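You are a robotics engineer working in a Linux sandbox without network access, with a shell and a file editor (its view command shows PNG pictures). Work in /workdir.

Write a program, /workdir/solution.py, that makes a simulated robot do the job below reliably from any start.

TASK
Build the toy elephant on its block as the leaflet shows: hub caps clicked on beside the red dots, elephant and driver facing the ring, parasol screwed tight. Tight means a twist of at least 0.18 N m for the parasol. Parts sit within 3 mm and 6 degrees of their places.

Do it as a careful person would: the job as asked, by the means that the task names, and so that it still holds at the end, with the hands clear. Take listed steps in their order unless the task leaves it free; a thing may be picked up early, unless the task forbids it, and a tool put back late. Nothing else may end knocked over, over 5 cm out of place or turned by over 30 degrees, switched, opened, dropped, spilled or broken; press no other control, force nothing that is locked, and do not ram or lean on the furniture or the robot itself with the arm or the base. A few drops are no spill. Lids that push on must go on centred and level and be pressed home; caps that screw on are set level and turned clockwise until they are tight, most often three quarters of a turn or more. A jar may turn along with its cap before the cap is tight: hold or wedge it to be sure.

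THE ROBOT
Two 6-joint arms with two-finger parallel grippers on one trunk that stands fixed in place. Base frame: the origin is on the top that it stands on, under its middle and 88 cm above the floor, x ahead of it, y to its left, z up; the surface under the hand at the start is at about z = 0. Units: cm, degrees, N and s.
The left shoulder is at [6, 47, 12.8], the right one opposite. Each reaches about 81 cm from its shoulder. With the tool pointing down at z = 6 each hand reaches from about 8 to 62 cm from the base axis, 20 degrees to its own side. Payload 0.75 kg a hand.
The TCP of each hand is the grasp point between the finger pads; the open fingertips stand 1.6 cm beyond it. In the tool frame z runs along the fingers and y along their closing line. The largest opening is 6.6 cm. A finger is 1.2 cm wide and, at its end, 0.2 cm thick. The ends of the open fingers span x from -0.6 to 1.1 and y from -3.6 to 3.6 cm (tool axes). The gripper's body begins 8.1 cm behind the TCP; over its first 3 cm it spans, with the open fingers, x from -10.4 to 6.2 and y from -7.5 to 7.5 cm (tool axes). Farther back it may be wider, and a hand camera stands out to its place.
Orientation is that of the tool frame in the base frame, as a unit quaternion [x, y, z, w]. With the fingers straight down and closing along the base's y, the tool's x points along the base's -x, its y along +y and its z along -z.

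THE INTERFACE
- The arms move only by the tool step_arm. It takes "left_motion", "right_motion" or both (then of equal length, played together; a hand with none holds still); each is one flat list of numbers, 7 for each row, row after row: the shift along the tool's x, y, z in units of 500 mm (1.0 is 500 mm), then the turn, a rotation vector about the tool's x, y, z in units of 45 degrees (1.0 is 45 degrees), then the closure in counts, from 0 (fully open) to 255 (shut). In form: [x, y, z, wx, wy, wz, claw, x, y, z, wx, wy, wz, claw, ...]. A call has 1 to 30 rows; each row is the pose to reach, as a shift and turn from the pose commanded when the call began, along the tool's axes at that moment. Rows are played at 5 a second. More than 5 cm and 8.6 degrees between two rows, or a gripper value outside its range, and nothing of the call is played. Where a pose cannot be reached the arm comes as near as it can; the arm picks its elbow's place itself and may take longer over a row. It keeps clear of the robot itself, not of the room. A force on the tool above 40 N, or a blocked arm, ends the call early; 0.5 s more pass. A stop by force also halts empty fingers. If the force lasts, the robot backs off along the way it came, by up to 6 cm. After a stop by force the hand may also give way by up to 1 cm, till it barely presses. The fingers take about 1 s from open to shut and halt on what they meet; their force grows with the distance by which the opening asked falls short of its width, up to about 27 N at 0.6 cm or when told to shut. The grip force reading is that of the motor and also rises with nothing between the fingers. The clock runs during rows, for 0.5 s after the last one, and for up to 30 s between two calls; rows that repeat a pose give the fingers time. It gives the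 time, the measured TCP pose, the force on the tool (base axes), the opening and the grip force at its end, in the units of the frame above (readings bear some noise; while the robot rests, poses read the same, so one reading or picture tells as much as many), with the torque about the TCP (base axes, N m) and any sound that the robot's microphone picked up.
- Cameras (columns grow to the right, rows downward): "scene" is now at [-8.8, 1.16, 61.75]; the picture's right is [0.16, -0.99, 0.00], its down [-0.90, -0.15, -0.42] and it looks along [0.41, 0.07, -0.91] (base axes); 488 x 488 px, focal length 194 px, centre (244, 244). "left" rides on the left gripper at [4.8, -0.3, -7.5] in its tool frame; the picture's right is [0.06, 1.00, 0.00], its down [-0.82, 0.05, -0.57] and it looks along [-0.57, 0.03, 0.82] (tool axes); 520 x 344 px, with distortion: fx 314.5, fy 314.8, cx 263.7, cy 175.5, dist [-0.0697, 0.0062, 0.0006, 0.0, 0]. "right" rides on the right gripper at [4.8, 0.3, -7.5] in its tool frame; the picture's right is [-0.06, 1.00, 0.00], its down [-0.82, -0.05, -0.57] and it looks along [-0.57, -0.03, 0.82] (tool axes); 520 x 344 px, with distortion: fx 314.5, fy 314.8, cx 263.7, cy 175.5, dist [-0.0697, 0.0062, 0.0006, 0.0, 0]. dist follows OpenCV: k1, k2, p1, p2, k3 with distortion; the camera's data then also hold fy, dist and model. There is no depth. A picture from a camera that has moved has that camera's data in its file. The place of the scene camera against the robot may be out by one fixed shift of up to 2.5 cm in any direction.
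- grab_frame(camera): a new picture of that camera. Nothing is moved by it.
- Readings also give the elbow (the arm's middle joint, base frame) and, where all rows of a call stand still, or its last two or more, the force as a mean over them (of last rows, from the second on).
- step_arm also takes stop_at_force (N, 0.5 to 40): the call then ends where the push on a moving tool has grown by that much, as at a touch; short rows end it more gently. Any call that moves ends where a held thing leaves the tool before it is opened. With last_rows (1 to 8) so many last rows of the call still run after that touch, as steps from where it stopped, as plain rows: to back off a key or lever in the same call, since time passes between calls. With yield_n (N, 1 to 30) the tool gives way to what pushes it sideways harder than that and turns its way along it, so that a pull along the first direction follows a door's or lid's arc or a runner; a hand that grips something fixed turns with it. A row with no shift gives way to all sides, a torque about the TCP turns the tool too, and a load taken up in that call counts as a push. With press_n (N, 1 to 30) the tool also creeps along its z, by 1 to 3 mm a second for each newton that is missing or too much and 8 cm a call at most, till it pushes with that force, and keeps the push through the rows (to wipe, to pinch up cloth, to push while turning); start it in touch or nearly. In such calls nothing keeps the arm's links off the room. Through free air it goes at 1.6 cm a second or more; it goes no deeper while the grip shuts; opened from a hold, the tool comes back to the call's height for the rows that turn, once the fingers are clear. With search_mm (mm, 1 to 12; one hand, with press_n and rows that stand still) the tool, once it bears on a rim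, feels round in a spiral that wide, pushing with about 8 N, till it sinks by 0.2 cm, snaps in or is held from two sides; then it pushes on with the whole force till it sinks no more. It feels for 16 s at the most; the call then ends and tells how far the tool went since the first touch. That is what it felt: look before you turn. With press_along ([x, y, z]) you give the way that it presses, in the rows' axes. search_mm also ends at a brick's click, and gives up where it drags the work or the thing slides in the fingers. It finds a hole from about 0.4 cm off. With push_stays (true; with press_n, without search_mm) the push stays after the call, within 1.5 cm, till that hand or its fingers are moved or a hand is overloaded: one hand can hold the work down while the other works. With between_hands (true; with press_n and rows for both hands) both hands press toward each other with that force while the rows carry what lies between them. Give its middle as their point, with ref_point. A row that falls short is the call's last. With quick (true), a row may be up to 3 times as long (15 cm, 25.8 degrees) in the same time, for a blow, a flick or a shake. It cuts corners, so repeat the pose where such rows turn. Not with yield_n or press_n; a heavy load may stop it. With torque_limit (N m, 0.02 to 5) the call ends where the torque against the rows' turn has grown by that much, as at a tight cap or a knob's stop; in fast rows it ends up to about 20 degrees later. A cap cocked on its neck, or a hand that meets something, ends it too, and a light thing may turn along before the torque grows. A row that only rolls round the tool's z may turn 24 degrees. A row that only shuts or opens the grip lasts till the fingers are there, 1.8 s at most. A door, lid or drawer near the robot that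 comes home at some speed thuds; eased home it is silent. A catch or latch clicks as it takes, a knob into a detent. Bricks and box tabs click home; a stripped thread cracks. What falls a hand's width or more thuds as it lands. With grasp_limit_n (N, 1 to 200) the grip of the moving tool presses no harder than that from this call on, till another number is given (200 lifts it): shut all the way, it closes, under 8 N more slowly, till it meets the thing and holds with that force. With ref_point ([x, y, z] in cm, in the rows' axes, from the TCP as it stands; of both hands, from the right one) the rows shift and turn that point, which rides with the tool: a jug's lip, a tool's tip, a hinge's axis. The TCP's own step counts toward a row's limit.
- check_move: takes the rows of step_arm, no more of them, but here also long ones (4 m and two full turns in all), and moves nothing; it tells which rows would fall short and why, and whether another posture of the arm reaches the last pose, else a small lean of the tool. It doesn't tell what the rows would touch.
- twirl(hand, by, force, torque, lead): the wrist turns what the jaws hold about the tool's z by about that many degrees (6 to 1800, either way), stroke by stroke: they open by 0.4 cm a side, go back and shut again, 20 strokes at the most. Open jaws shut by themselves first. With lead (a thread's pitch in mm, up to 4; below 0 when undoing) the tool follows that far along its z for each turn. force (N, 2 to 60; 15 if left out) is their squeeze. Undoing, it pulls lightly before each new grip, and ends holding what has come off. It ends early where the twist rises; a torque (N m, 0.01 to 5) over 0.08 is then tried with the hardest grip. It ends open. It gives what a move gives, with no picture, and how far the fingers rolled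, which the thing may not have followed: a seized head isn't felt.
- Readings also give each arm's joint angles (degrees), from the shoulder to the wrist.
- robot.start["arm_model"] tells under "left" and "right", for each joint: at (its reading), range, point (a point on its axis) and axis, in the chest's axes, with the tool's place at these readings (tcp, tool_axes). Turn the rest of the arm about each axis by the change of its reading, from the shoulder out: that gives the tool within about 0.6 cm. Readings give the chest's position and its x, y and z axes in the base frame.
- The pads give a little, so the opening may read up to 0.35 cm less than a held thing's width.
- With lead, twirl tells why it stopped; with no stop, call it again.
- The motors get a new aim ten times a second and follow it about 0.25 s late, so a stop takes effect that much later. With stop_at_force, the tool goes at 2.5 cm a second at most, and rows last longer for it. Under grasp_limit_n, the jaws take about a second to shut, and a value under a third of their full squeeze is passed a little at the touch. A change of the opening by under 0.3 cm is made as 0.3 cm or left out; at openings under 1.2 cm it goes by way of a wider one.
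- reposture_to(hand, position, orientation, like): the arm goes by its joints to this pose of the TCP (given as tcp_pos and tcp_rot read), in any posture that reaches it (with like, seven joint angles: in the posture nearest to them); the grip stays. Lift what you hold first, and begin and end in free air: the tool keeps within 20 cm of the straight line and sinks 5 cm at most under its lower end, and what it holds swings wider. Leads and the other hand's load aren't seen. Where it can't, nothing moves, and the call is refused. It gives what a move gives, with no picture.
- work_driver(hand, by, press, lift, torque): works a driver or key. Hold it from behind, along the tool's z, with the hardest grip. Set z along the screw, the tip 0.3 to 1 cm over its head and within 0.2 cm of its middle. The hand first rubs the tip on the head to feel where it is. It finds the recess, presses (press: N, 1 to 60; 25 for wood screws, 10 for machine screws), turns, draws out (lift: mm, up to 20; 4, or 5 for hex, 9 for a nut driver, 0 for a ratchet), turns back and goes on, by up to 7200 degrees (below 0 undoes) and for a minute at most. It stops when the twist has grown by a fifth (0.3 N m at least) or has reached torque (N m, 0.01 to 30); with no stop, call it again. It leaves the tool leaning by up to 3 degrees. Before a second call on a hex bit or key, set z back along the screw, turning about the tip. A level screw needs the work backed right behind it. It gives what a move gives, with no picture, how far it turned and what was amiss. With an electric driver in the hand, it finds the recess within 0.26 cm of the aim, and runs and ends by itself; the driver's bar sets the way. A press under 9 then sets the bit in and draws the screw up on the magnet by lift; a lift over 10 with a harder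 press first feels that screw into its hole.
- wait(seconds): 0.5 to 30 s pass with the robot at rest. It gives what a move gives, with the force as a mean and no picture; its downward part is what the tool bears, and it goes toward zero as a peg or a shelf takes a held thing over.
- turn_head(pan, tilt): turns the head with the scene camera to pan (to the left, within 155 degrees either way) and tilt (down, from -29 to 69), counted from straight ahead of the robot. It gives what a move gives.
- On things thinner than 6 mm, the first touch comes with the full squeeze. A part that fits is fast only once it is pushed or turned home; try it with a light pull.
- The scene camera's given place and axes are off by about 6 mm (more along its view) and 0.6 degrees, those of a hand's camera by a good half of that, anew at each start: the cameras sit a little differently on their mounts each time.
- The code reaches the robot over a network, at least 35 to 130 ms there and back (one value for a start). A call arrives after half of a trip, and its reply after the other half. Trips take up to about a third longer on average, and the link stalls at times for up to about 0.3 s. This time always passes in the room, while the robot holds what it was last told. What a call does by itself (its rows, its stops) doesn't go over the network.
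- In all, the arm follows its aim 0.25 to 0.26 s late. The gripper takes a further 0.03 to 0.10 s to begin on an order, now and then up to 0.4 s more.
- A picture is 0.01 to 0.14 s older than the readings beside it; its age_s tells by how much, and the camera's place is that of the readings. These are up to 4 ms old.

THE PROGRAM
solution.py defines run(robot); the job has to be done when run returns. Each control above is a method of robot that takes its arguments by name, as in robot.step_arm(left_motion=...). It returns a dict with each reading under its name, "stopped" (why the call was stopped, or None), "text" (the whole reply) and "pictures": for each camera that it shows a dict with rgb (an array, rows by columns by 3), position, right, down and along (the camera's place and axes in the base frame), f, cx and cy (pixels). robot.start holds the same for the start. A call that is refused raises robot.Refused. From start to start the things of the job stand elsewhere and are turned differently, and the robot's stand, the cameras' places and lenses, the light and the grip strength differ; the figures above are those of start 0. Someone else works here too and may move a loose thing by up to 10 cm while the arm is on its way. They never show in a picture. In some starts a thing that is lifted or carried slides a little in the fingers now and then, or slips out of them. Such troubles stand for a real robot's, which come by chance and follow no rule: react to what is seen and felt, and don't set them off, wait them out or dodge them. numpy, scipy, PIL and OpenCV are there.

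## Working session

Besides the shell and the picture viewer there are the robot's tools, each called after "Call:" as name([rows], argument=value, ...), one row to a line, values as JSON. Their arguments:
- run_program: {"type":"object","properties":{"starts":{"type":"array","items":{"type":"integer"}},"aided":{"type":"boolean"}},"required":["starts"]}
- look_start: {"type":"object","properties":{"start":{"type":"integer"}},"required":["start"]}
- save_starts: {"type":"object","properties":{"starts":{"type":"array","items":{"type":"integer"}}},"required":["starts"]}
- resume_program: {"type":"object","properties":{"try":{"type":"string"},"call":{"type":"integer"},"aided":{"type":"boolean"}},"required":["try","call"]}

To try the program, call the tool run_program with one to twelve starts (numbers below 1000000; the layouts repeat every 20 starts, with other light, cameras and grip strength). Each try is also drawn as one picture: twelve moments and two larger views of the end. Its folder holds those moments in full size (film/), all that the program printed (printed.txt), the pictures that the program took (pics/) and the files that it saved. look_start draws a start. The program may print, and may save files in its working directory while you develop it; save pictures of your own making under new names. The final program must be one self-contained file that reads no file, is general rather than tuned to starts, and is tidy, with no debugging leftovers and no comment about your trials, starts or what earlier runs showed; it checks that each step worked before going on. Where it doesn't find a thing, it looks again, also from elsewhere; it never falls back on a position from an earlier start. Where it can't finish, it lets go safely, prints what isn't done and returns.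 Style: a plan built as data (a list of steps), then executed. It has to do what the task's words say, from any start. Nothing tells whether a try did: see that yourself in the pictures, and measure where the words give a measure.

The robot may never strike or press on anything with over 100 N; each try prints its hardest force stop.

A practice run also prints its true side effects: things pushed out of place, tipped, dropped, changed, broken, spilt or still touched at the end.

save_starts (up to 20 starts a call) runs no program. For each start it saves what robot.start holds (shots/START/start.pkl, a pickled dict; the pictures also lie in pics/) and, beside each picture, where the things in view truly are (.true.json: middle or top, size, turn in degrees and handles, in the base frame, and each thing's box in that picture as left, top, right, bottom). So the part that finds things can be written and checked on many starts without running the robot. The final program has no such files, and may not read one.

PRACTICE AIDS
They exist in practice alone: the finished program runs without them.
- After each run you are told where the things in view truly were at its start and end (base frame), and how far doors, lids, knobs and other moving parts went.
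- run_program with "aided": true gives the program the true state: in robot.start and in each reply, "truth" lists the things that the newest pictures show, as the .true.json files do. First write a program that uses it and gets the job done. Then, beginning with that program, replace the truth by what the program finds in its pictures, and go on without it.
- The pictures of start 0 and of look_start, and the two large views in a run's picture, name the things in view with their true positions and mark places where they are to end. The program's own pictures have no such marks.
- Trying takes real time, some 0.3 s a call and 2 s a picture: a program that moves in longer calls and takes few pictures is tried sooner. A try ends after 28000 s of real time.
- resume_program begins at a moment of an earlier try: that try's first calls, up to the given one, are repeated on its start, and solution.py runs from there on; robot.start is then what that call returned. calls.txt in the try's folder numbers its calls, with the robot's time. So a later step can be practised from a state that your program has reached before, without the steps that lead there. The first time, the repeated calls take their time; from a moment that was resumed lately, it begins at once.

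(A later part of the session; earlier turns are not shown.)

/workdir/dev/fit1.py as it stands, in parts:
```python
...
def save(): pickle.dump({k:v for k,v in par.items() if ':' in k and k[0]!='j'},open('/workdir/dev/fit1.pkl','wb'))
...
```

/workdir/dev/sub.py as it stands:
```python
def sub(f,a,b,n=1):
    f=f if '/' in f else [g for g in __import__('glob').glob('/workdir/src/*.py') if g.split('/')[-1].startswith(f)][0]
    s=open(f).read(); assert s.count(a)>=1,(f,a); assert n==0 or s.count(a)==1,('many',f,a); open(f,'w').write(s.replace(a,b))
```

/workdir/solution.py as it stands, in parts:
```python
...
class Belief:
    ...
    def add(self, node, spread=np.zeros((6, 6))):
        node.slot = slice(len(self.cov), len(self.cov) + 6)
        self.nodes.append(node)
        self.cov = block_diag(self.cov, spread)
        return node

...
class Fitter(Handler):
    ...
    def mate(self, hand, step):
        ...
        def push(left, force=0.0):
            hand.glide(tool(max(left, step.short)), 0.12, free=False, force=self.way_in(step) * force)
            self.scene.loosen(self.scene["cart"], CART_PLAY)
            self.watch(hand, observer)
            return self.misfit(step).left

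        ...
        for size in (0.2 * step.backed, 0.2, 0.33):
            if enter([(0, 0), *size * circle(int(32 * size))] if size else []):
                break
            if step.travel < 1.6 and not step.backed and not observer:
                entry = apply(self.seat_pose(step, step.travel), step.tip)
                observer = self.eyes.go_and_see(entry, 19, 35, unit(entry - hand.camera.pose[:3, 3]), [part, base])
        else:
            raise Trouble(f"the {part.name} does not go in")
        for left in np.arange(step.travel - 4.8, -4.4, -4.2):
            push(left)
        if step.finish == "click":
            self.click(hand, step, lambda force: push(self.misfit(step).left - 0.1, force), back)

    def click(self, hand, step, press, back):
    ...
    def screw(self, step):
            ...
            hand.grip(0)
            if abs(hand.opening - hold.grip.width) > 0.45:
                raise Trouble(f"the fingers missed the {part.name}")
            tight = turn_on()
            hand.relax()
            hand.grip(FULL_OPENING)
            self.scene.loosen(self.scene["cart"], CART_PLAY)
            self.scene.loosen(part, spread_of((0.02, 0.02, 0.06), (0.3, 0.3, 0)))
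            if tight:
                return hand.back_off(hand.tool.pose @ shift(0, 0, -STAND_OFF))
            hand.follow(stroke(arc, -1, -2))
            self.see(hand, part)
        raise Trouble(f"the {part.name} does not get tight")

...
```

```bash
cd /workdir; python3 - <<'E'
exec(open('/workdir/dev/sub.py').read())
sub('k_', """        for left in np.arange(step.travel - 4.8, -4.4, -4.2):
            push(left)
""", """        for left in np.arange(step.travel - 4.8, -4.4, -4.2):
            push(left)
            if hand.reply["stopped"]:
                break
""")
E
cat dev/build.py; python3 dev/build.py; wc -l solution.py; awk 'length>120' solution.py; sed -n 1,130p solution.py
```

```text
"""build.py [extra files...]: solution.py = src/*.py + extra (dev hooks / experiments)"""
import glob,sys
text=''.join(open(f).read() for f in sorted(glob.glob('/workdir/src/*.py')))
text=text.rstrip('\n')+'\n'
for f in sys.argv[1:]: text+='\n\n'+open(f).read()
open('/workdir/solution.py','w').write(text); compile(text,'solution.py','exec'); print(len(text.splitlines()),'lines')
2585 lines
2585 solution.py
import heapq
from collections import Counter, namedtuple
from contextlib import suppress
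from functools import cached_property, lru_cache
from itertools import chain, islice, product
from operator import attrgetter, itemgetter

import cv2
import numpy as np
from scipy.linalg import block_diag
from scipy.spatial import cKDTree
from scipy.spatial.transform import Rotation

# ---------------------------------------------------------------- geometry
# Lengths are in cm and angles in degrees. A pose is a 4 x 4 matrix.

X, Y, Z = np.eye(3)
inv = np.linalg.inv
norm = np.linalg.norm


def unit(v):
    v = np.asarray(v, float)
    return v / norm(v)


def shift(x, y=None, z=None):
    pose = np.eye(4)
    pose[:3, 3] = x if y is None else (x, y, z)
    return pose


def turn(rotvec):
    pose = np.eye(4)
    pose[:3, :3] = cv2.Rodrigues(np.radians(np.asarray(rotvec, float)))[0]
    return pose


def rx(angle):
    return turn(X * angle)


def ry(angle):
    return turn(Y * angle)


def rz(angle):
    return turn(Z * angle)


def nudge(twist):
    """The pose of a shift (first three numbers) and a rotation vector (last three)."""
    pose = turn(twist[3:6])
    pose[:3, 3] = twist[:3]
    return pose


def twist_of(pose):
    return np.r_[pose[:3, 3], Rotation.from_matrix(pose[:3, :3]).as_rotvec(degrees=True)]


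def frame(origin, z, x):
    """The pose at origin with this z axis and its x axis as near to x as can be."""
    z = unit(z)
    x = unit(np.asarray(x, float) - z * np.dot(x, z))
    pose = shift(origin)
    pose[:3, :3] = np.column_stack([x, np.cross(z, x), z])
    return pose


def apply(pose, points):
    return np.asarray(points, float) @ pose[:3, :3].T + pose[:3, 3]


def heading(v):
    return np.degrees(np.arctan2(v[1], v[0]))


def angle_between(a, b):
    return np.degrees(np.arctan2(norm(np.cross(a, b)), np.dot(a, b)))


def turn_onto(a, b):
    """The smallest rotation that takes direction a to direction b."""
    axis = np.cross(a, b)
    return turn(axis / max(norm(axis), 1e-12) * angle_between(a, b))


# ---------------------------------------------------------------- shapes

BRASS, WOOD, RED, GREEN, WHITE, BLACK, HOLE, TABLE = range(8)
Solid = namedtuple("Solid", "vertices faces colour weight")


def loft(rings, colour=BRASS, weight=1.0, closed=False):
    """A solid through rings of points, each counter-clockwise about the way to the next."""
    rings = np.asarray(rings, float)
    count, n = rings.shape[:2]
    here, ahead = np.arange(n), (np.arange(n) + 1) % n
    faces = []
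    for k in range(count if closed else count - 1):
        low, high = k * n, (k + 1) % count * n
        faces += [np.c_[low + here, low + ahead, high + ahead], np.c_[low + here, high + ahead, high + here]]
    vertices = rings.reshape(-1, 3)
    if not closed:
        top = (count - 1) * n
        faces += [np.c_[ahead, here, np.full(n, count * n)], np.c_[top + here, top + ahead, np.full(n, count * n + 1)]]
        vertices = np.vstack([vertices, rings[0].mean(0), rings[-1].mean(0)])
    return Solid(vertices, np.vstack(faces), colour, weight)


def circle(count):
    a = np.arange(count) * 2 * np.pi / count
    return np.c_[np.cos(a), np.sin(a)]


def placed(pose, solid):
    return solid._replace(vertices=apply(pose, solid.vertices))


def lathe(profile, pose=np.eye(4), sides=24, **kind):
    """A solid turned about z from (radius, height) pairs that run up its outside."""
    return placed(pose, loft([np.c_[r * circle(sides), np.full(sides, z)] for r, z in profile], **kind))


def ring(radius, thickness, pose):
    return lathe(circle(10) * thickness + (radius, 0), pose, closed=True)


def prism(outline, low, high, pose=np.eye(4), **kind):
```

```bash
cd /workdir; python3 - <<'E'
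import ast,re,collections,tokenize
src=open('solution.py').read(); t=ast.parse(src)
names=collections.Counter(re.findall(r'[A-Za-z_][A-Za-z_0-9]*',re.sub(r'"""(.|\n)*?"""|#.*','',src)))
defs=set()
for n in ast.walk(t):
    if isinstance(n,(ast.FunctionDef,ast.ClassDef)): defs.add(n.name)
    if isinstance(n,ast.Name) and isinstance(n.ctx,ast.Store): defs.add(n.id)
    if isinstance(n,ast.Attribute) and isinstance(n.ctx,ast.Store): defs.add(n.attr)
    if isinstance(n,ast.arg): defs.add(n.arg)
    if isinstance(n,ast.alias): defs.add(n.asname or n.name)
print('once:',sorted(d for d in defs if names[d]<2))
for f in ast.walk(t):
    if isinstance(f,ast.FunctionDef):
        st={n.id for n in ast.walk(f) if isinstance(n,ast.Name) and isinstance(n.ctx,ast.Store)}|{a.arg for a in f.args.args}
        ld={n.id for n in ast.walk(f) if isinstance(n,ast.Name) and isinstance(n.ctx,ast.Load)}
        u=st-ld-{'_','self'}
        if u: print('unused in',f.name,u)
E
grep -nE "open\(|pickle|truth|print\(|import time|sleep" solution.py; grep -n "#" solution.py | grep -v "^[0-9]*:# ------" | cut -c1-170
```

```text
once: []
2553:                print(f"Setback: {trouble}.")
2585:    print(f"Not done: {', '.join(undone)}." if undone else "The toy elephant is built.")
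15:# Lengths are in cm and angles in degrees. A pose is a 4 x 4 matrix.
208:# Joint angles are counted about the z, y, y, z, y and z axes of the links.
433:# Warmth, greenness and brightness against the table's: the mean, then the spread.
915:# spins: how many turns about z look alike (0 for a round thing); ups: the ways up that it can rest.
935:# Where the fixtures hold the parts: the fixture, the part's pose in it, and its play in cm and degrees.
1206:GRAZE = 0.15  # the fingertips may come nearer to the table than to all else
1208:STIFFNESS = np.array([300, 470, 640, 120, 150, 25])  # of the joints, in N cm for a degree
1211:# Balls round the gripper's body in the tool's frame: x, y, z and radius.
1215:# The robot keeps its grippers out of upright capsules round its mast and its arms' feet: x, y, top and radius.
1276:        # Friction leaves each joint this far from its aim after it has moved down, and after it has moved up.
1418:    # ------------------------------------------------------------ keeping clear
1732:# The fingers close on `middle` along the thing's y axis, turned about z by `facing`, or about x by `roll`. They
1733:# touch it with one of the `pads` (x and z in the tool's frame), the first being best. The tool points along the
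1734:# thing's -z axis, turned likewise, and then leans about the closing line, at best by `lean`.
1761:# How much wider than a thing the fingers are taken to be as they come to it.
2060:# A part goes to `seat` on `base`, the last `travel` cm along `way` (both in the base's frame); `tip` enters first.
2061:# The fingers need `gap` more room than the part there, and aim so far `short` of it. With `backed`, the other hand
2062:# holds the base against the push. Once let go, the part may stand `proud` by so much; `finish` tells how it is made
2063:# fast. A `keyed` part looks nearly round but goes on only the right way round. A screw may drag along the part that
2064:# it `clamps`, which is therefore set a little `askew`.
2071:THREAD = 1470  # degrees by which the parasol turns until it meets the seat
2072:FREE_TWISTS = [0.05] * 8  # N m that it is taken to need while it runs freely, until more of that is felt
2073:TIGHT, FIRM = 0.4, 0.58  # N m over that
2074:TWIST_RATE = 0.015  # N m that a degree adds on the seat
```

```bash
cd /workdir; python3 - <<'E'
exec(open('/workdir/dev/sub.py').read())
sub('k_', """            if tight:
                return hand.back_off""", """            if tight:
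                print(f"The {part.name} is tight at {self.twists[-1] - np.median(self.twists):.2f} N m.")
                return hand.back_off""")
E
python3 dev/build.py; awk 'length>120' solution.py; cp solution.py /tmp/final_v1.py; cp -r src /tmp/src_final_v1
```

```text
2586 lines
```

Call:
run_program(starts=[150,151,152,153,154,155,156,157,158,159])

```text
start 150: the program ran to its end; ended at 1632 s after 753 calls; force stops 0; side effects: none; picture: runs/059_start150/film.png
truly, at the start (base frame, cm): wheeled axle middle [26.8, 19.3, 3.0], turned 95.0 degrees; spoked wheel middle [21.1, -12.5, 3.0], turned 6.0 degrees; wheeled axle middle [33.6, 19.8, 3.0], turned 95.0 degrees; spoked wheel middle [27.9, -11.7, 3.0], turned 6.0 degrees; brass elephant middle [43.3, 15.1, 5.0], turned 178.0 degrees; red saddle middle [35.4, 38.2, 1.7], turned 44.0 degrees; round seat middle [13.8, 19.1, 1.0], turned 59.0 degrees; elephant driver middle [50.4, -3.4, 2.0], turned 87.0 degrees; red hub cap middle [21.8, -18.7, 3.0], turned 7.0 degrees; red hub cap middle [28.6, -17.9, 3.0], turned 7.0 degrees; parasol middle [40.1, -12.1, 2.4], turned 148.0 degrees; axle rest middle [30.2, 19.7, 1.6], turned -85.0 degrees; toy cart middle [36.8, -2.0, 4.7], turned -90.0 degrees; wheel rack middle [24.9, -15.1, 1.2], turned -84.0 degrees; parasol block middle [46.6, -27.0, 1.0], turned -90.0 degrees; toy elephant leaflet middle [64.7, -0.5, 13.3], turned -90.0 degrees
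truly, at the end (base frame, cm): wheeled axle middle [33.2, -2.2, 4.3], turned -4.0 degrees; spoked wheel middle [33.0, -5.6, 4.2], turned -5.0 degrees; brass elephant middle [35.5, -1.8, 10.0], turned -95.0 degrees; red saddle middle [38.1, -2.1, 12.0], turned -97.0 degrees; round seat middle [38.1, -2.0, 14.7], turned -160.0 degrees; elephant driver middle [32.8, -1.6, 16.1], turned -95.0 degrees; parasol middle [38.0, -2.0, 17.9], turned 105.0 degrees; parasol block middle [46.6, -27.0, 1.0], turned -90.0 degrees; axle rest middle [30.2, 19.7, 1.6], turned -85.0 degrees; wheel rack middle [24.8, -15.1, 1.2], turned -84.0 degrees
Setback: the left hand was stopped on its way.
The parasol is tight at 0.59 N m.
The toy elephant is built.

start 151: the program ran to its end; ended at 1359 s after 669 calls; force stops 0; side effects: none; picture: runs/059_start151/film.png
truly, at the start (base frame, cm): wheeled axle middle [13.3, 13.0, 3.0], turned 114.0 degrees; spoked wheel middle [9.7, -15.3, 3.0], turned 27.0 degrees; wheeled axle middle [19.5, 15.8, 3.0], turned 114.0 degrees; spoked wheel middle [15.8, -12.2, 3.0], turned 27.0 degrees; brass elephant middle [29.5, 13.9, 5.0], turned -2.0 degrees; red saddle middle [15.5, 33.6, 1.7], turned -12.0 degrees; round seat middle [41.7, 22.1, 1.0], turned -170.0 degrees; elephant driver middle [32.8, -16.3, 2.0], turned 78.0 degrees; parasol middle [21.7, -37.9, 2.4], turned -23.0 degrees; toy cart middle [21.8, -2.0, 4.7], turned -90.0 degrees; toy elephant leaflet middle [47.8, -6.2, 13.3], turned -88.0 degrees; axle rest middle [16.3, 14.6, 1.6], turned -66.0 degrees; wheel rack middle [14.2, -16.4, 1.2], turned -63.0 degrees; parasol block middle [31.6, -27.0, 1.0], turned -90.0 degrees
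truly, at the end (base frame, cm): wheeled axle middle [18.2, -2.2, 4.3], turned -4.0 degrees; spoked wheel middle [26.8, -6.0, 4.2], turned 45.0 degrees; wheeled axle middle [27.0, -2.6, 4.3], turned 176.0 degrees; spoked wheel middle [18.0, -5.6, 4.2], turned 175.0 degrees; brass elephant middle [20.5, -1.8, 10.0], turned -95.0 degrees; red saddle middle [23.0, -2.0, 12.0], turned 83.0 degrees; round seat middle [23.0, -2.0, 14.7], turned -152.0 degrees; elephant driver middle [17.7, -1.6, 16.1], turned -96.0 degrees; red hub cap middle [26.7, -7.2, 4.3], turned 176.0 degrees; parasol middle [23.0, -2.0, 17.9], turned -153.0 degrees; parasol block middle [31.6, -27.0, 1.0], turned -90.0 degrees; wheel rack middle [14.2, -16.4, 1.2], turned -63.0 degrees
Setback: the elephant has left the fingers.
Setback: the elephant is not where it was.
The parasol is tight at 0.60 N m.
The toy elephant is built.

start 152: the program ran to its end; ended at 1356 s after 682 calls; force stops 0; side effects: none; picture: runs/059_start152/film.png
truly, at the start (base frame, cm): wheeled axle middle [18.1, 4.7, 3.0], turned 100.0 degrees; spoked wheel middle [20.3, -19.2, 3.0], turned 8.0 degrees; wheeled axle middle [24.8, 5.9, 3.0], turned 100.0 degrees; spoked wheel middle [27.0, -18.2, 3.0], turned 8.0 degrees; brass elephant middle [38.2, 14.7, 5.0], turned 0.0 degrees; red saddle middle [29.8, 27.5, 1.7], turned -1.0 degrees; round seat middle [38.0, 33.8, 1.0], turned 3.0 degrees; elephant driver middle [34.7, -14.1, 2.0], turned -12.0 degrees; red hub cap middle [27.9, -24.4, 3.0], turned 8.0 degrees; parasol middle [30.9, -37.8, 4.4], turned -88.0 degrees; toy cart middle [31.8, -7.0, 4.7], turned -90.0 degrees; axle rest middle [21.4, 5.5, 1.6], turned -80.0 degrees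; wheel rack middle [24.2, -21.6, 1.2], turned -82.0 degrees; toy elephant leaflet middle [53.7, 0.9, 13.3], turned -90.0 degrees; parasol block middle [30.9, -37.8, 1.0], turned -88.0 degrees
truly, at the end (base frame, cm): wheeled axle middle [28.2, -7.2, 4.3], turned -3.0 degrees; spoked wheel middle [28.0, -10.6, 4.2], turned 176.0 degrees; brass elephant middle [30.5, -6.8, 10.0], turned -95.0 degrees; red saddle middle [32.9, -7.1, 12.0], turned -93.0 degrees; round seat middle [33.0, -7.0, 14.7], turned -151.0 degrees; elephant driver middle [27.7, -6.6, 16.1], turned -95.0 degrees; parasol middle [33.0, -7.0, 17.9], turned -25.0 degrees; parasol block middle [30.9, -37.8, 1.0], turned -88.0 degrees; wheel rack middle [24.0, -21.7, 1.2], turned -82.0 degrees
Setback: the rear wheel has left the fingers.
The parasol is tight at 0.46 N m.
The toy elephant is built.

start 153: the program ran to its end; ended at 1568 s after 791 calls; force stops 1, the hardest at 40 N; side effects: none; picture: runs/059_start153/film.png
truly, at the start (base frame, cm): wheeled axle middle [9.9, 15.3, 3.0], turned 94.0 degrees; spoked wheel middle [9.0, -17.3, 3.0], turned 11.0 degrees; wheeled axle middle [16.7, 15.8, 3.0], turned 94.0 degrees; spoked wheel middle [15.7, -16.1, 3.0], turned 11.0 degrees; brass elephant middle [33.9, 15.8, 5.0], turned -11.0 degrees; red saddle middle [32.3, 37.0, 1.7], turned 110.0 degrees; round seat middle [16.7, 29.1, 1.0], turned -115.0 degrees; elephant driver middle [38.2, 2.0, 2.0], turned 83.0 degrees; red hub cap middle [10.2, -23.4, 3.0], turned 11.0 degrees; red hub cap middle [16.9, -22.2, 3.0], turned 11.0 degrees; parasol middle [35.3, -17.8, 2.4], turned 33.0 degrees; axle rest middle [13.3, 15.7, 1.6], turned -86.0 degrees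; toy cart middle [26.8, -2.0, 4.7], turned -90.0 degrees; parasol block middle [36.6, -27.0, 1.0], turned -90.0 degrees; toy elephant leaflet middle [53.8, -5.4, 13.3], turned -88.0 degrees
truly, at the end (base frame, cm): wheeled axle middle [23.2, -2.2, 4.3], turned -4.0 degrees; spoked wheel middle [31.8, -5.9, 4.2], turned 177.0 degrees; spoked wheel middle [23.0, -5.5, 4.2], turned -9.0 degrees; brass elephant middle [25.5, -1.8, 10.0], turned -95.0 degrees; red saddle middle [28.0, -2.0, 12.0], turned -97.0 degrees; round seat middle [28.1, -1.9, 14.7], turned -47.0 degrees; elephant driver middle [22.8, -1.5, 16.1], turned -94.0 degrees; red hub cap middle [31.7, -7.2, 4.3], turned -4.0 degrees; parasol middle [28.0, -2.0, 17.9], turned 159.0 degrees; parasol block middle [36.6, -27.0, 1.0], turned -90.0 degrees; wheel rack middle [13.0, -19.6, 1.2], turned -79.0 degrees
Setback: the rear cap does not click on.
The parasol is tight at 0.62 N m.
The toy elephant is built.

start 154: the program ran to its end; ended at 1484 s after 744 calls; force stops 0; side effects: none; picture: runs/059_start154/film.png
truly, at the start (base frame, cm): wheeled axle middle [28.2, 19.7, 3.0], turned 87.0 degrees; spoked wheel middle [17.1, -10.9, 3.0], turned -1.0 degrees; wheeled axle middle [35.0, 19.3, 3.0], turned 87.0 degrees; spoked wheel middle [23.9, -11.0, 3.0], turned -1.0 degrees; brass elephant middle [46.8, 11.5, 5.0], turned -4.0 degrees; red saddle middle [40.5, 34.8, 1.7], turned 113.0 degrees; round seat middle [26.4, 2.5, 1.0], turned -142.0 degrees; elephant driver middle [47.7, -16.8, 2.0], turned -95.0 degrees; red hub cap middle [23.8, -17.2, 3.0], turned 0.0 degrees; parasol middle [39.2, -39.4, 2.4], turned 167.0 degrees; toy cart middle [36.8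, -2.0, 4.7], turned -90.0 degrees; wheel rack middle [20.5, -13.9, 1.2], turned -91.0 degrees; axle rest middle [31.6, 19.7, 1.6], turned -93.0 degrees; parasol block middle [46.6, -27.0, 1.0], turned -90.0 degrees; toy elephant leaflet middle [63.8, -3.5, 13.3], turned -90.0 degrees
truly, at the end (base frame, cm): wheeled axle middle [33.2, -2.2, 4.3], turned -4.0 degrees; spoked wheel middle [33.0, -5.5, 4.2], turned -5.0 degrees; brass elephant middle [35.5, -1.8, 10.0], turned -95.0 degrees; red saddle middle [37.9, -2.0, 12.0], turned 82.0 degrees; round seat middle [38.0, -2.1, 14.7], turned -144.0 degrees; elephant driver middle [32.7, -1.6, 16.1], turned -91.0 degrees; parasol middle [38.0, -2.0, 17.9], turned 91.0 degrees; parasol block middle [46.6, -27.0, 1.0], turned -90.0 degrees; axle rest middle [31.7, 19.7, 1.6], turned -93.0 degrees; wheel rack middle [20.5, -13.9, 1.2], turned -91.0 degrees
Setback: the saddle has left the fingers.
The parasol is tight at 0.68 N m.
The toy elephant is built.

start 155: the program ran to its end; ended at 1439 s after 712 calls; force stops 0; side effects: none; picture: runs/059_start155/film.png
truly, at the start (base frame, cm): wheeled axle middle [22.2, 19.7, 3.0], turned 63.0 degrees; spoked wheel middle [30.6, -13.2, 3.0], turned -20.0 degrees; wheeled axle middle [28.2, 16.6, 3.0], turned 63.0 degrees; spoked wheel middle [37.0, -15.5, 3.0], turned -20.0 degrees; brass elephant middle [46.9, 16.7, 5.0], turned -174.0 degrees; red saddle middle [18.6, 33.6, 1.7], turned -144.0 degrees; round seat middle [33.5, 35.2, 1.0], turned -125.0 degrees; elephant driver middle [46.6, -9.2, 2.0], turned 9.0 degrees; red hub cap middle [28.5, -19.0, 3.0], turned -20.0 degrees; red hub cap middle [34.9, -21.4, 3.0],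 turned -20.0 degrees; parasol middle [41.9, -39.7, 2.4], turned -70.0 degrees; toy cart middle [36.8, -2.0, 4.7], turned -90.0 degrees; wheel rack middle [32.9, -17.2, 1.2], turned -110.0 degrees; axle rest middle [25.3, 18.3, 1.6], turned -117.0 degrees; parasol block middle [46.6, -27.0, 1.0], turned -90.0 degrees; toy elephant leaflet middle [63.2, -2.0, 13.3], turned -89.0 degrees
truly, at the end (base frame, cm): wheeled axle middle [33.2, -2.2, 4.3], turned -4.0 degrees; spoked wheel middle [41.8, -6.0, 4.2], turned 176.0 degrees; wheeled axle middle [42.0, -2.6, 4.3], turned 176.0 degrees; spoked wheel middle [33.0, -5.5, 4.2], turned -6.0 degrees; brass elephant middle [35.5, -1.8, 10.0], turned -95.0 degrees; red saddle middle [38.1, -2.0, 12.0], turned 88.0 degrees; round seat middle [38.1, -2.1, 14.7], turned 81.0 degrees; elephant driver middle [32.7, -1.6, 16.1], turned -94.0 degrees; red hub cap middle [41.7, -7.2, 4.3], turned -4.0 degrees; parasol middle [38.0, -2.0, 17.9], turned 156.0 degrees; axle rest middle [24.5, 20.2, 1.6], turned -117.0 degrees; parasol block middle [46.6, -27.0, 1.0], turned -90.0 degrees; wheel rack middle [32.8, -17.2, 1.2], turned -111.0 degrees
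Setback: the robot refused a move: row 19 steps farther than a row can; nothing moved.
The parasol is tight at 0.54 N m.
The toy elephant is built.

start 156: the program ran to its end; ended at 1408 s after 673 calls; force stops 0; side effects: none; picture: runs/059_start156/film.png
truly, at the start (base frame, cm): wheeled axle middle [22.3, 17.3, 3.0], turned 84.0 degrees; spoked wheel middle [16.8, -10.1, 3.0], turned -26.0 degrees; wheeled axle middle [29.0, 16.6, 3.0], turned 84.0 degrees; spoked wheel middle [22.9, -13.2, 3.0], turned -26.0 degrees; brass elephant middle [44.0, 15.1, 5.0], turned -175.0 degrees; red saddle middle [32.0, 37.7, 1.7], turned 41.0 degrees; round seat middle [35.0, 29.1, 1.0], turned 0.0 degrees; elephant driver middle [33.3, -16.4, 2.0], turned -85.0 degrees; red hub cap middle [14.0, -15.7, 3.0], turned -26.0 degrees; red hub cap middle [20.1, -18.8, 3.0], turned -26.0 degrees; parasol middle [37.6, -33.3, 2.4], turned 178.0 degrees; toy cart middle [36.8, -2.0, 4.7], turned -90.0 degrees; axle rest middle [25.7, 17.1, 1.6], turned -96.0 degrees; toy elephant leaflet middle [59.7, -0.8, 13.3], turned -87.0 degrees; wheel rack middle [18.6, -14.4, 1.2], turned -116.0 degrees; parasol block middle [46.6, -27.0, 1.0], turned -90.0 degrees
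truly, at the end (base frame, cm): wheeled axle middle [33.1, -2.3, 4.3], turned -2.0 degrees; spoked wheel middle [41.8, -5.9, 4.2], turned 174.0 degrees; wheeled axle middle [41.9, -2.6, 4.3], turned 178.0 degrees; spoked wheel middle [33.0, -5.6, 4.2], turned -2.0 degrees; brass elephant middle [35.4, -1.9, 10.0], turned -93.0 degrees; red saddle middle [37.8, -2.0, 12.0], turned -91.0 degrees; round seat middle [37.8, -2.1, 14.7], turned -94.0 degrees; elephant driver middle [32.6, -1.8, 16.1], turned -91.0 degrees; red hub cap middle [41.7, -7.2, 4.3], turned -2.0 degrees; parasol middle [37.9, -2.1, 17.9], turned 167.0 degrees; parasol block middle [46.6, -27.0, 1.0], turned -90.0 degrees; axle rest middle [25.7, 17.1, 1.6], turned -96.0 degrees; wheel rack middle [18.5, -14.3, 1.2], turned -117.0 degrees
The parasol is tight at 0.42 N m.
The toy elephant is built.

start 157: the program ran to its end; ended at 1456 s after 719 calls; force stops 1, the hardest at 40 N; side effects: none; picture: runs/059_start157/film.png
truly, at the start (base frame, cm): wheeled axle middle [14.4, 10.5, 3.0], turned 112.0 degrees; spoked wheel middle [13.1, -16.3, 3.0], turned -10.0 degrees; wheeled axle middle [20.7, 13.0, 3.0], turned 112.0 degrees; spoked wheel middle [19.8, -17.5, 3.0], turned -10.0 degrees; brass elephant middle [30.9, 16.0, 5.0], turned 2.0 degrees; red saddle middle [1.5, 13.4, 1.7], turned -95.0 degrees; round seat middle [37.7, 24.6, 1.0], turned 0.0 degrees; elephant driver middle [32.2, -21.2, 2.0], turned -162.0 degrees; red hub cap middle [12.0, -22.4, 3.0], turned -10.0 degrees; red hub cap middle [18.7, -23.7, 3.0], turned -10.0 degrees; parasol middle [37.0, -40.5, 2.4], turned -145.0 degrees; toy cart middle [21.8, -7.0, 4.7], turned -90.0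 degrees; toy elephant leaflet middle [49.6, -7.8, 13.3], turned -90.0 degrees; axle rest middle [17.5, 11.9, 1.6], turned -68.0 degrees; parasol block middle [31.6, -32.0, 1.0], turned -90.0 degrees; wheel rack middle [16.0, -19.9, 1.2], turned -100.0 degrees
truly, at the end (base frame, cm): wheeled axle middle [18.2, -7.2, 4.3], turned 164.0 degrees; spoked wheel middle [26.8, -11.0, 4.2], turned 177.0 degrees; wheeled axle middle [27.0, -7.6, 4.3], turned 159.0 degrees; spoked wheel middle [18.0, -10.6, 4.2], turned -4.0 degrees; brass elephant middle [20.5, -6.9, 10.0], turned -94.0 degrees; red saddle middle [22.9, -7.1, 12.0], turned -92.0 degrees; round seat middle [23.0, -7.1, 14.7], turned -113.0 degrees; elephant driver middle [17.7, -6.7, 16.1], turned -96.0 degrees; red hub cap middle [26.7, -12.2, 4.3], turned 177.0 degrees; parasol middle [23.0, -7.1, 17.9], turned -91.0 degrees; parasol block middle [31.6, -32.0, 1.0], turned -90.0 degrees; wheel rack middle [13.9, -20.6, 1.2], turned -101.0 degrees
The parasol is tight at 0.51 N m.
The toy elephant is built.

start 158: the program ran to its end; ended at 1299 s after 651 calls; force stops 0; side effects: none; picture: runs/059_start158/film.png
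truly, at the start (base frame, cm): wheeled axle middle [11.2, 25.3, 3.0], turned 53.0 degrees; spoked wheel middle [16.2, -5.2, 3.0], turned 5.0 degrees; wheeled axle middle [16.6, 21.2, 3.0], turned 53.0 degrees; spoked wheel middle [23.0, -4.6, 3.0], turned 5.0 degrees; brass elephant middle [35.9, 20.1, 5.0], turned -15.0 degrees; red saddle middle [26.1, 41.4, 1.7], turned 72.0 degrees; round seat middle [48.5, 31.8, 1.0], turned 115.0 degrees; elephant driver middle [39.5, -10.4, 2.0], turned 93.0 degrees; red hub cap middle [16.8, -11.4, 3.0], turned 5.0 degrees; red hub cap middle [23.6, -10.8, 3.0], turned 5.0 degrees; parasol middle [23.6, -33.5, 2.4], turned 62.0 degrees; toy cart middle [26.7, 3.0, 4.7], turned -90.0 degrees; wheel rack middle [20.0, -7.9, 1.2], turned -85.0 degrees; toy elephant leaflet middle [54.0, -1.4, 13.3], turned -92.0 degrees; parasol block middle [36.6, -22.0, 1.0], turned -90.0 degrees; axle rest middle [14.0, 23.4, 1.6], turned -127.0 degrees
truly, at the end (base frame, cm): wheeled axle middle [23.2, 2.8, 4.3], turned -2.0 degrees; spoked wheel middle [31.9, -0.9, 4.2], turned 178.0 degrees; spoked wheel middle [23.1, -0.6, 4.2], turned -4.0 degrees; brass elephant middle [25.5, 3.1, 10.0], turned -94.0 degrees; red saddle middle [28.0, 3.0, 12.0], turned -91.0 degrees; round seat middle [28.0, 3.0, 14.7], turned 110.0 degrees; elephant driver middle [22.7, 3.3, 16.1], turned -91.0 degrees; red hub cap middle [31.8, -2.2, 4.3], turned 178.0 degrees; red hub cap middle [23.1, -1.9, 4.3], turned 178.0 degrees; parasol middle [28.0, 3.0, 17.9], turned -142.0 degrees; parasol block middle [36.6, -22.0, 1.0], turned -90.0 degrees; axle rest middle [14.0, 23.4, 1.6], turned -127.0 degrees
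The parasol is tight at 0.45 N m.
The toy elephant is built.

start 159: the program ran to its end; ended at 1348 s after 661 calls; force stops 0; side effects: none; picture: runs/059_start159/film.png
truly, at the start (base frame, cm): wheeled axle middle [7.1, 15.3, 3.0], turned 96.0 degrees; spoked wheel middle [7.4, -12.7, 3.0], turned 17.0 degrees; wheeled axle middle [13.9, 16.0, 3.0], turned 96.0 degrees; spoked wheel middle [13.9, -10.8, 3.0], turned 17.0 degrees; brass elephant middle [35.8, 17.3, 5.0], turned 24.0 degrees; red saddle middle [35.0, 35.3, 1.7], turned -180.0 degrees; round seat middle [16.9, 29.3, 1.0], turned 15.0 degrees; elephant driver middle [39.3, -1.8, 2.0], turned 47.0 degrees; red hub cap middle [9.2, -18.7, 3.0], turned 17.0 degrees; parasol middle [19.8, -33.7, 2.4], turned 158.0 degrees; toy cart middle [26.8, -2.0, 4.7], turned -90.0 degrees; toy elephant leaflet middle [54.8, -3.4, 13.3], turned -89.0 degrees; parasol block middle [36.6, -27.0, 1.0], turned -90.0 degrees; wheel rack middle [11.6, -14.6, 1.2], turned -73.0 degrees; axle rest middle [10.5, 15.8, 1.6], turned -84.0 degrees
truly, at the end (base frame, cm): wheeled axle middle [23.2, -2.2, 4.3], turned -4.0 degrees; spoked wheel middle [31.8, -5.9, 4.2], turned 176.0 degrees; wheeled axle middle [32.0, -2.6, 4.3], turned -4.0 degrees; spoked wheel middle [23.0, -5.5, 4.2], turned -6.0 degrees; brass elephant middle [25.5, -1.8, 10.0], turned -95.0 degrees; red saddle middle [28.0, -2.0, 12.0], turned 83.0 degrees; round seat middle [28.1, -2.0, 14.7], turned 156.0 degrees; elephant driver middle [22.7, -1.6, 16.1], turned -95.0 degrees; red hub cap middle [31.7, -7.2, 4.3], turned -3.0 degrees; parasol middle [28.0, -2.0, 17.9], turned 116.0 degrees; parasol block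 middle [36.6, -27.0, 1.0], turned -90.0 degrees
The parasol is tight at 0.59 N m.
The toy elephant is built.
```

```bash
cd /workdir; ls runs/059_start150 runs/059_start150/film; ls runs/059_start150/pics | tail -30 | tr '\n' ' '; cat dev/caps.py; python3 -c "
from PIL import Image
print(Image.open('runs/059_start150/film.png').size)"; head -5 runs/059_start155/calls.txt; grep -i -n "refus\|stopp" runs/059_start15*/calls.txt | head
```

```text
runs/059_start150:
calls.txt
film
film.png
pics
printed.txt
solution.py

runs/059_start150/film:
00_0s.png
01_69s.png
02_117s.png
03_174s.png
04_293s.png
05_439s.png
06_676s.png
07_817s.png
08_925s.png
09_1139s.png
10_1363s.png
11_1632s.png
722_right.json 722_right.png 731_right.json 731_right.png 740_right.json 740_right.png 749_right.json 749_right.png 759_right.json 759_right.png 773_right.json 773_right.png 788_right.json 788_right.png 790_scene.json 790_scene.png 792_right.json 792_right.png 795_right.json 795_right.png 798_right.json 798_right.png 800_right.json 800_right.png 802_right.json 802_right.png 804_right.json 804_right.png 806_right.json 806_right.png import sys,re,glob
for pat in sys.argv[1:]:
  for run in sorted(glob.glob(f'/workdir/runs/{pat}*')):
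    L=open(run+'/log.txt').read()
    for seg in re.split(r'(?=STEP )',L):
        if not re.match(r'STEP \w+ cap',seg): continue
        out=[];on=False
        for l in seg.split('\n'):
            m=re.search(r'tip left (\S+)',l)
            if m:
                on|=float(m[1])<0.5
                if on: out.append('(%d)'%(100*float(m[1])))
            m=re.search(r'move (\w)\w+ rows/pace 0.12 .* F \[\s*(\S+)\s+(\S+)',l)
            if m and on: out.append('%s%d'%(m[1].upper(),abs(float(m[3]))))
            if 'snap' in l: out.append('SNAP'); on=True
            if 'passed its limit' in l: out.append('STOP')
            if 'TROUBLE' in l: out.append('FAIL')
        print(run[14:].replace('_start',':'),seg[5:6],' '.join(out))
(1280, 1000)
1 1.6 s reposture_to
2 3.4 s reposture_to
3 4.6 s turn_head
4 4.7 s grab_frame
5 15.2 s step_arm
```

View /workdir/runs/059_start153/film.png

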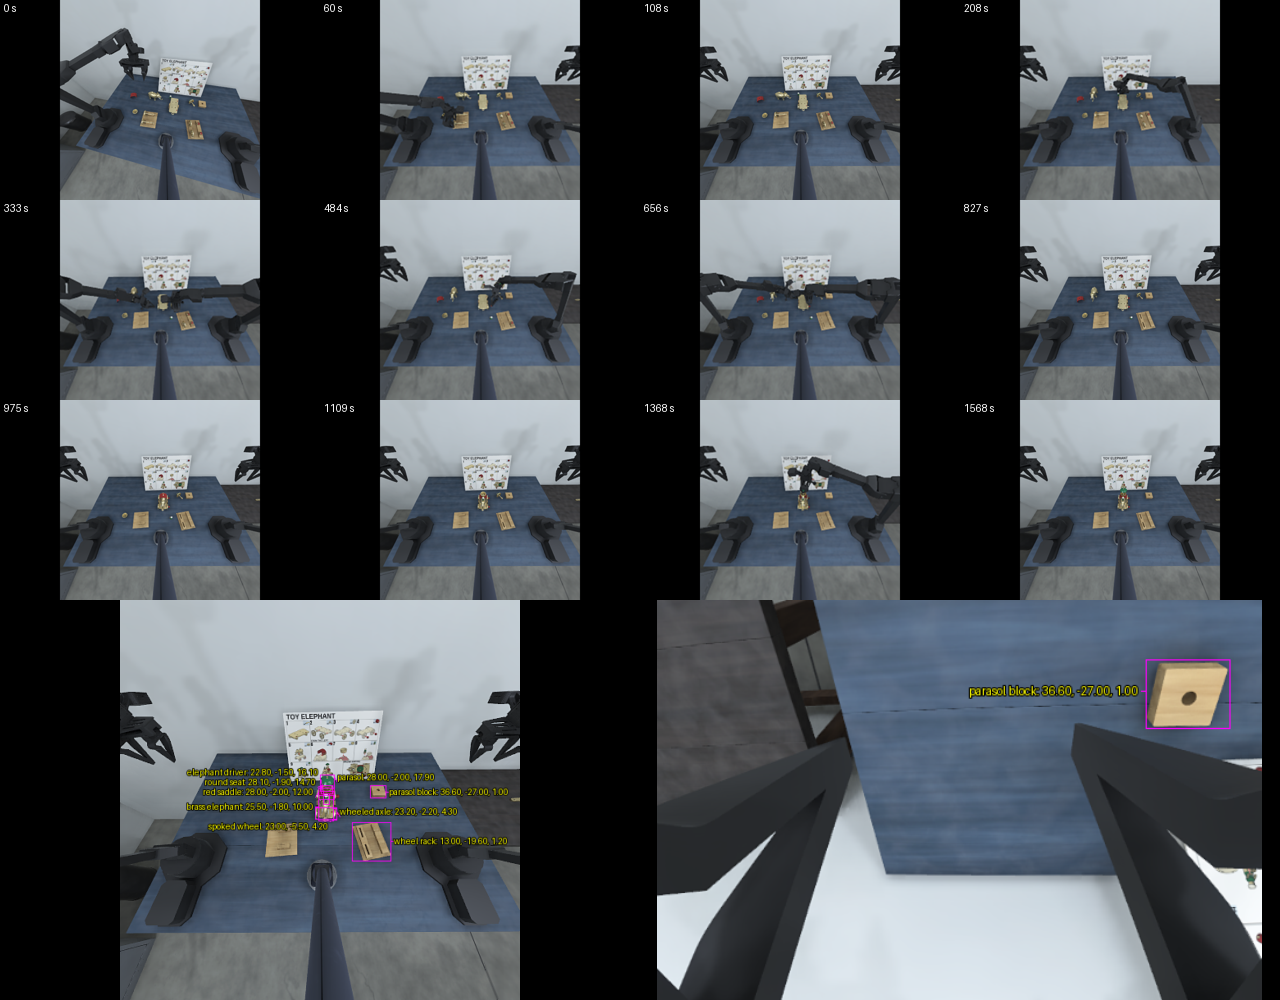

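```bash
cd /workdir; cat > dev/ends.py <<'E'
"""ends.py run : the closing close-ups of each try of a run, side by side"""
import sys,glob,os
from PIL import Image,ImageDraw
runs=sorted(glob.glob(f'/workdir/runs/{sys.argv[1]}_start*')); runs=runs[int(sys.argv[2]):int(sys.argv[3])]
picks=[int(k) for k in sys.argv[4].split(',')]
S=Image.new('RGB',(520*len(picks),344*len(runs)))
for r,run in enumerate(runs):
    pics=sorted(glob.glob(run+'/pics/*.png'),key=lambda p:int(os.path.basename(p).split('_')[0]))
    last=max(k for k,p in enumerate(pics) if 'scene' in p); pics=pics[last+1:]
    print(run,len(pics))
    for c,k in enumerate(picks):
        if -len(pics)<=k<len(pics):
            im=Image.open(pics[k]).convert('RGB').rotate(180); ImageDraw.Draw(im).text((4,4),run[-3:]+' '+os.path.basename(pics[k]),fill=(255,255,0)); S.paste(im,(520*c,344*r))
S.save('/tmp/a.png')
E
python3 dev/ends.py 059 0 5 2,3,-2,-1; cp /tmp/a.png /tmp/e1.png; python3 dev/ends.py 059 5 10 2,3,-2,-1; cp /tmp/a.png /tmp/e2.png; for s in 150 153 155; do ls runs/059_start$s/pics/*.png | wc -l; done
```

```text
/workdir/runs/059_start150 7
/workdir/runs/059_start151 7
/workdir/runs/059_start152 7
/workdir/runs/059_start153 7
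/workdir/runs/059_start154 7
/workdir/runs/059_start155 7
/workdir/runs/059_start156 7
/workdir/runs/059_start157 7
/workdir/runs/059_start158 7
/workdir/runs/059_start159 7
223
233
213
```

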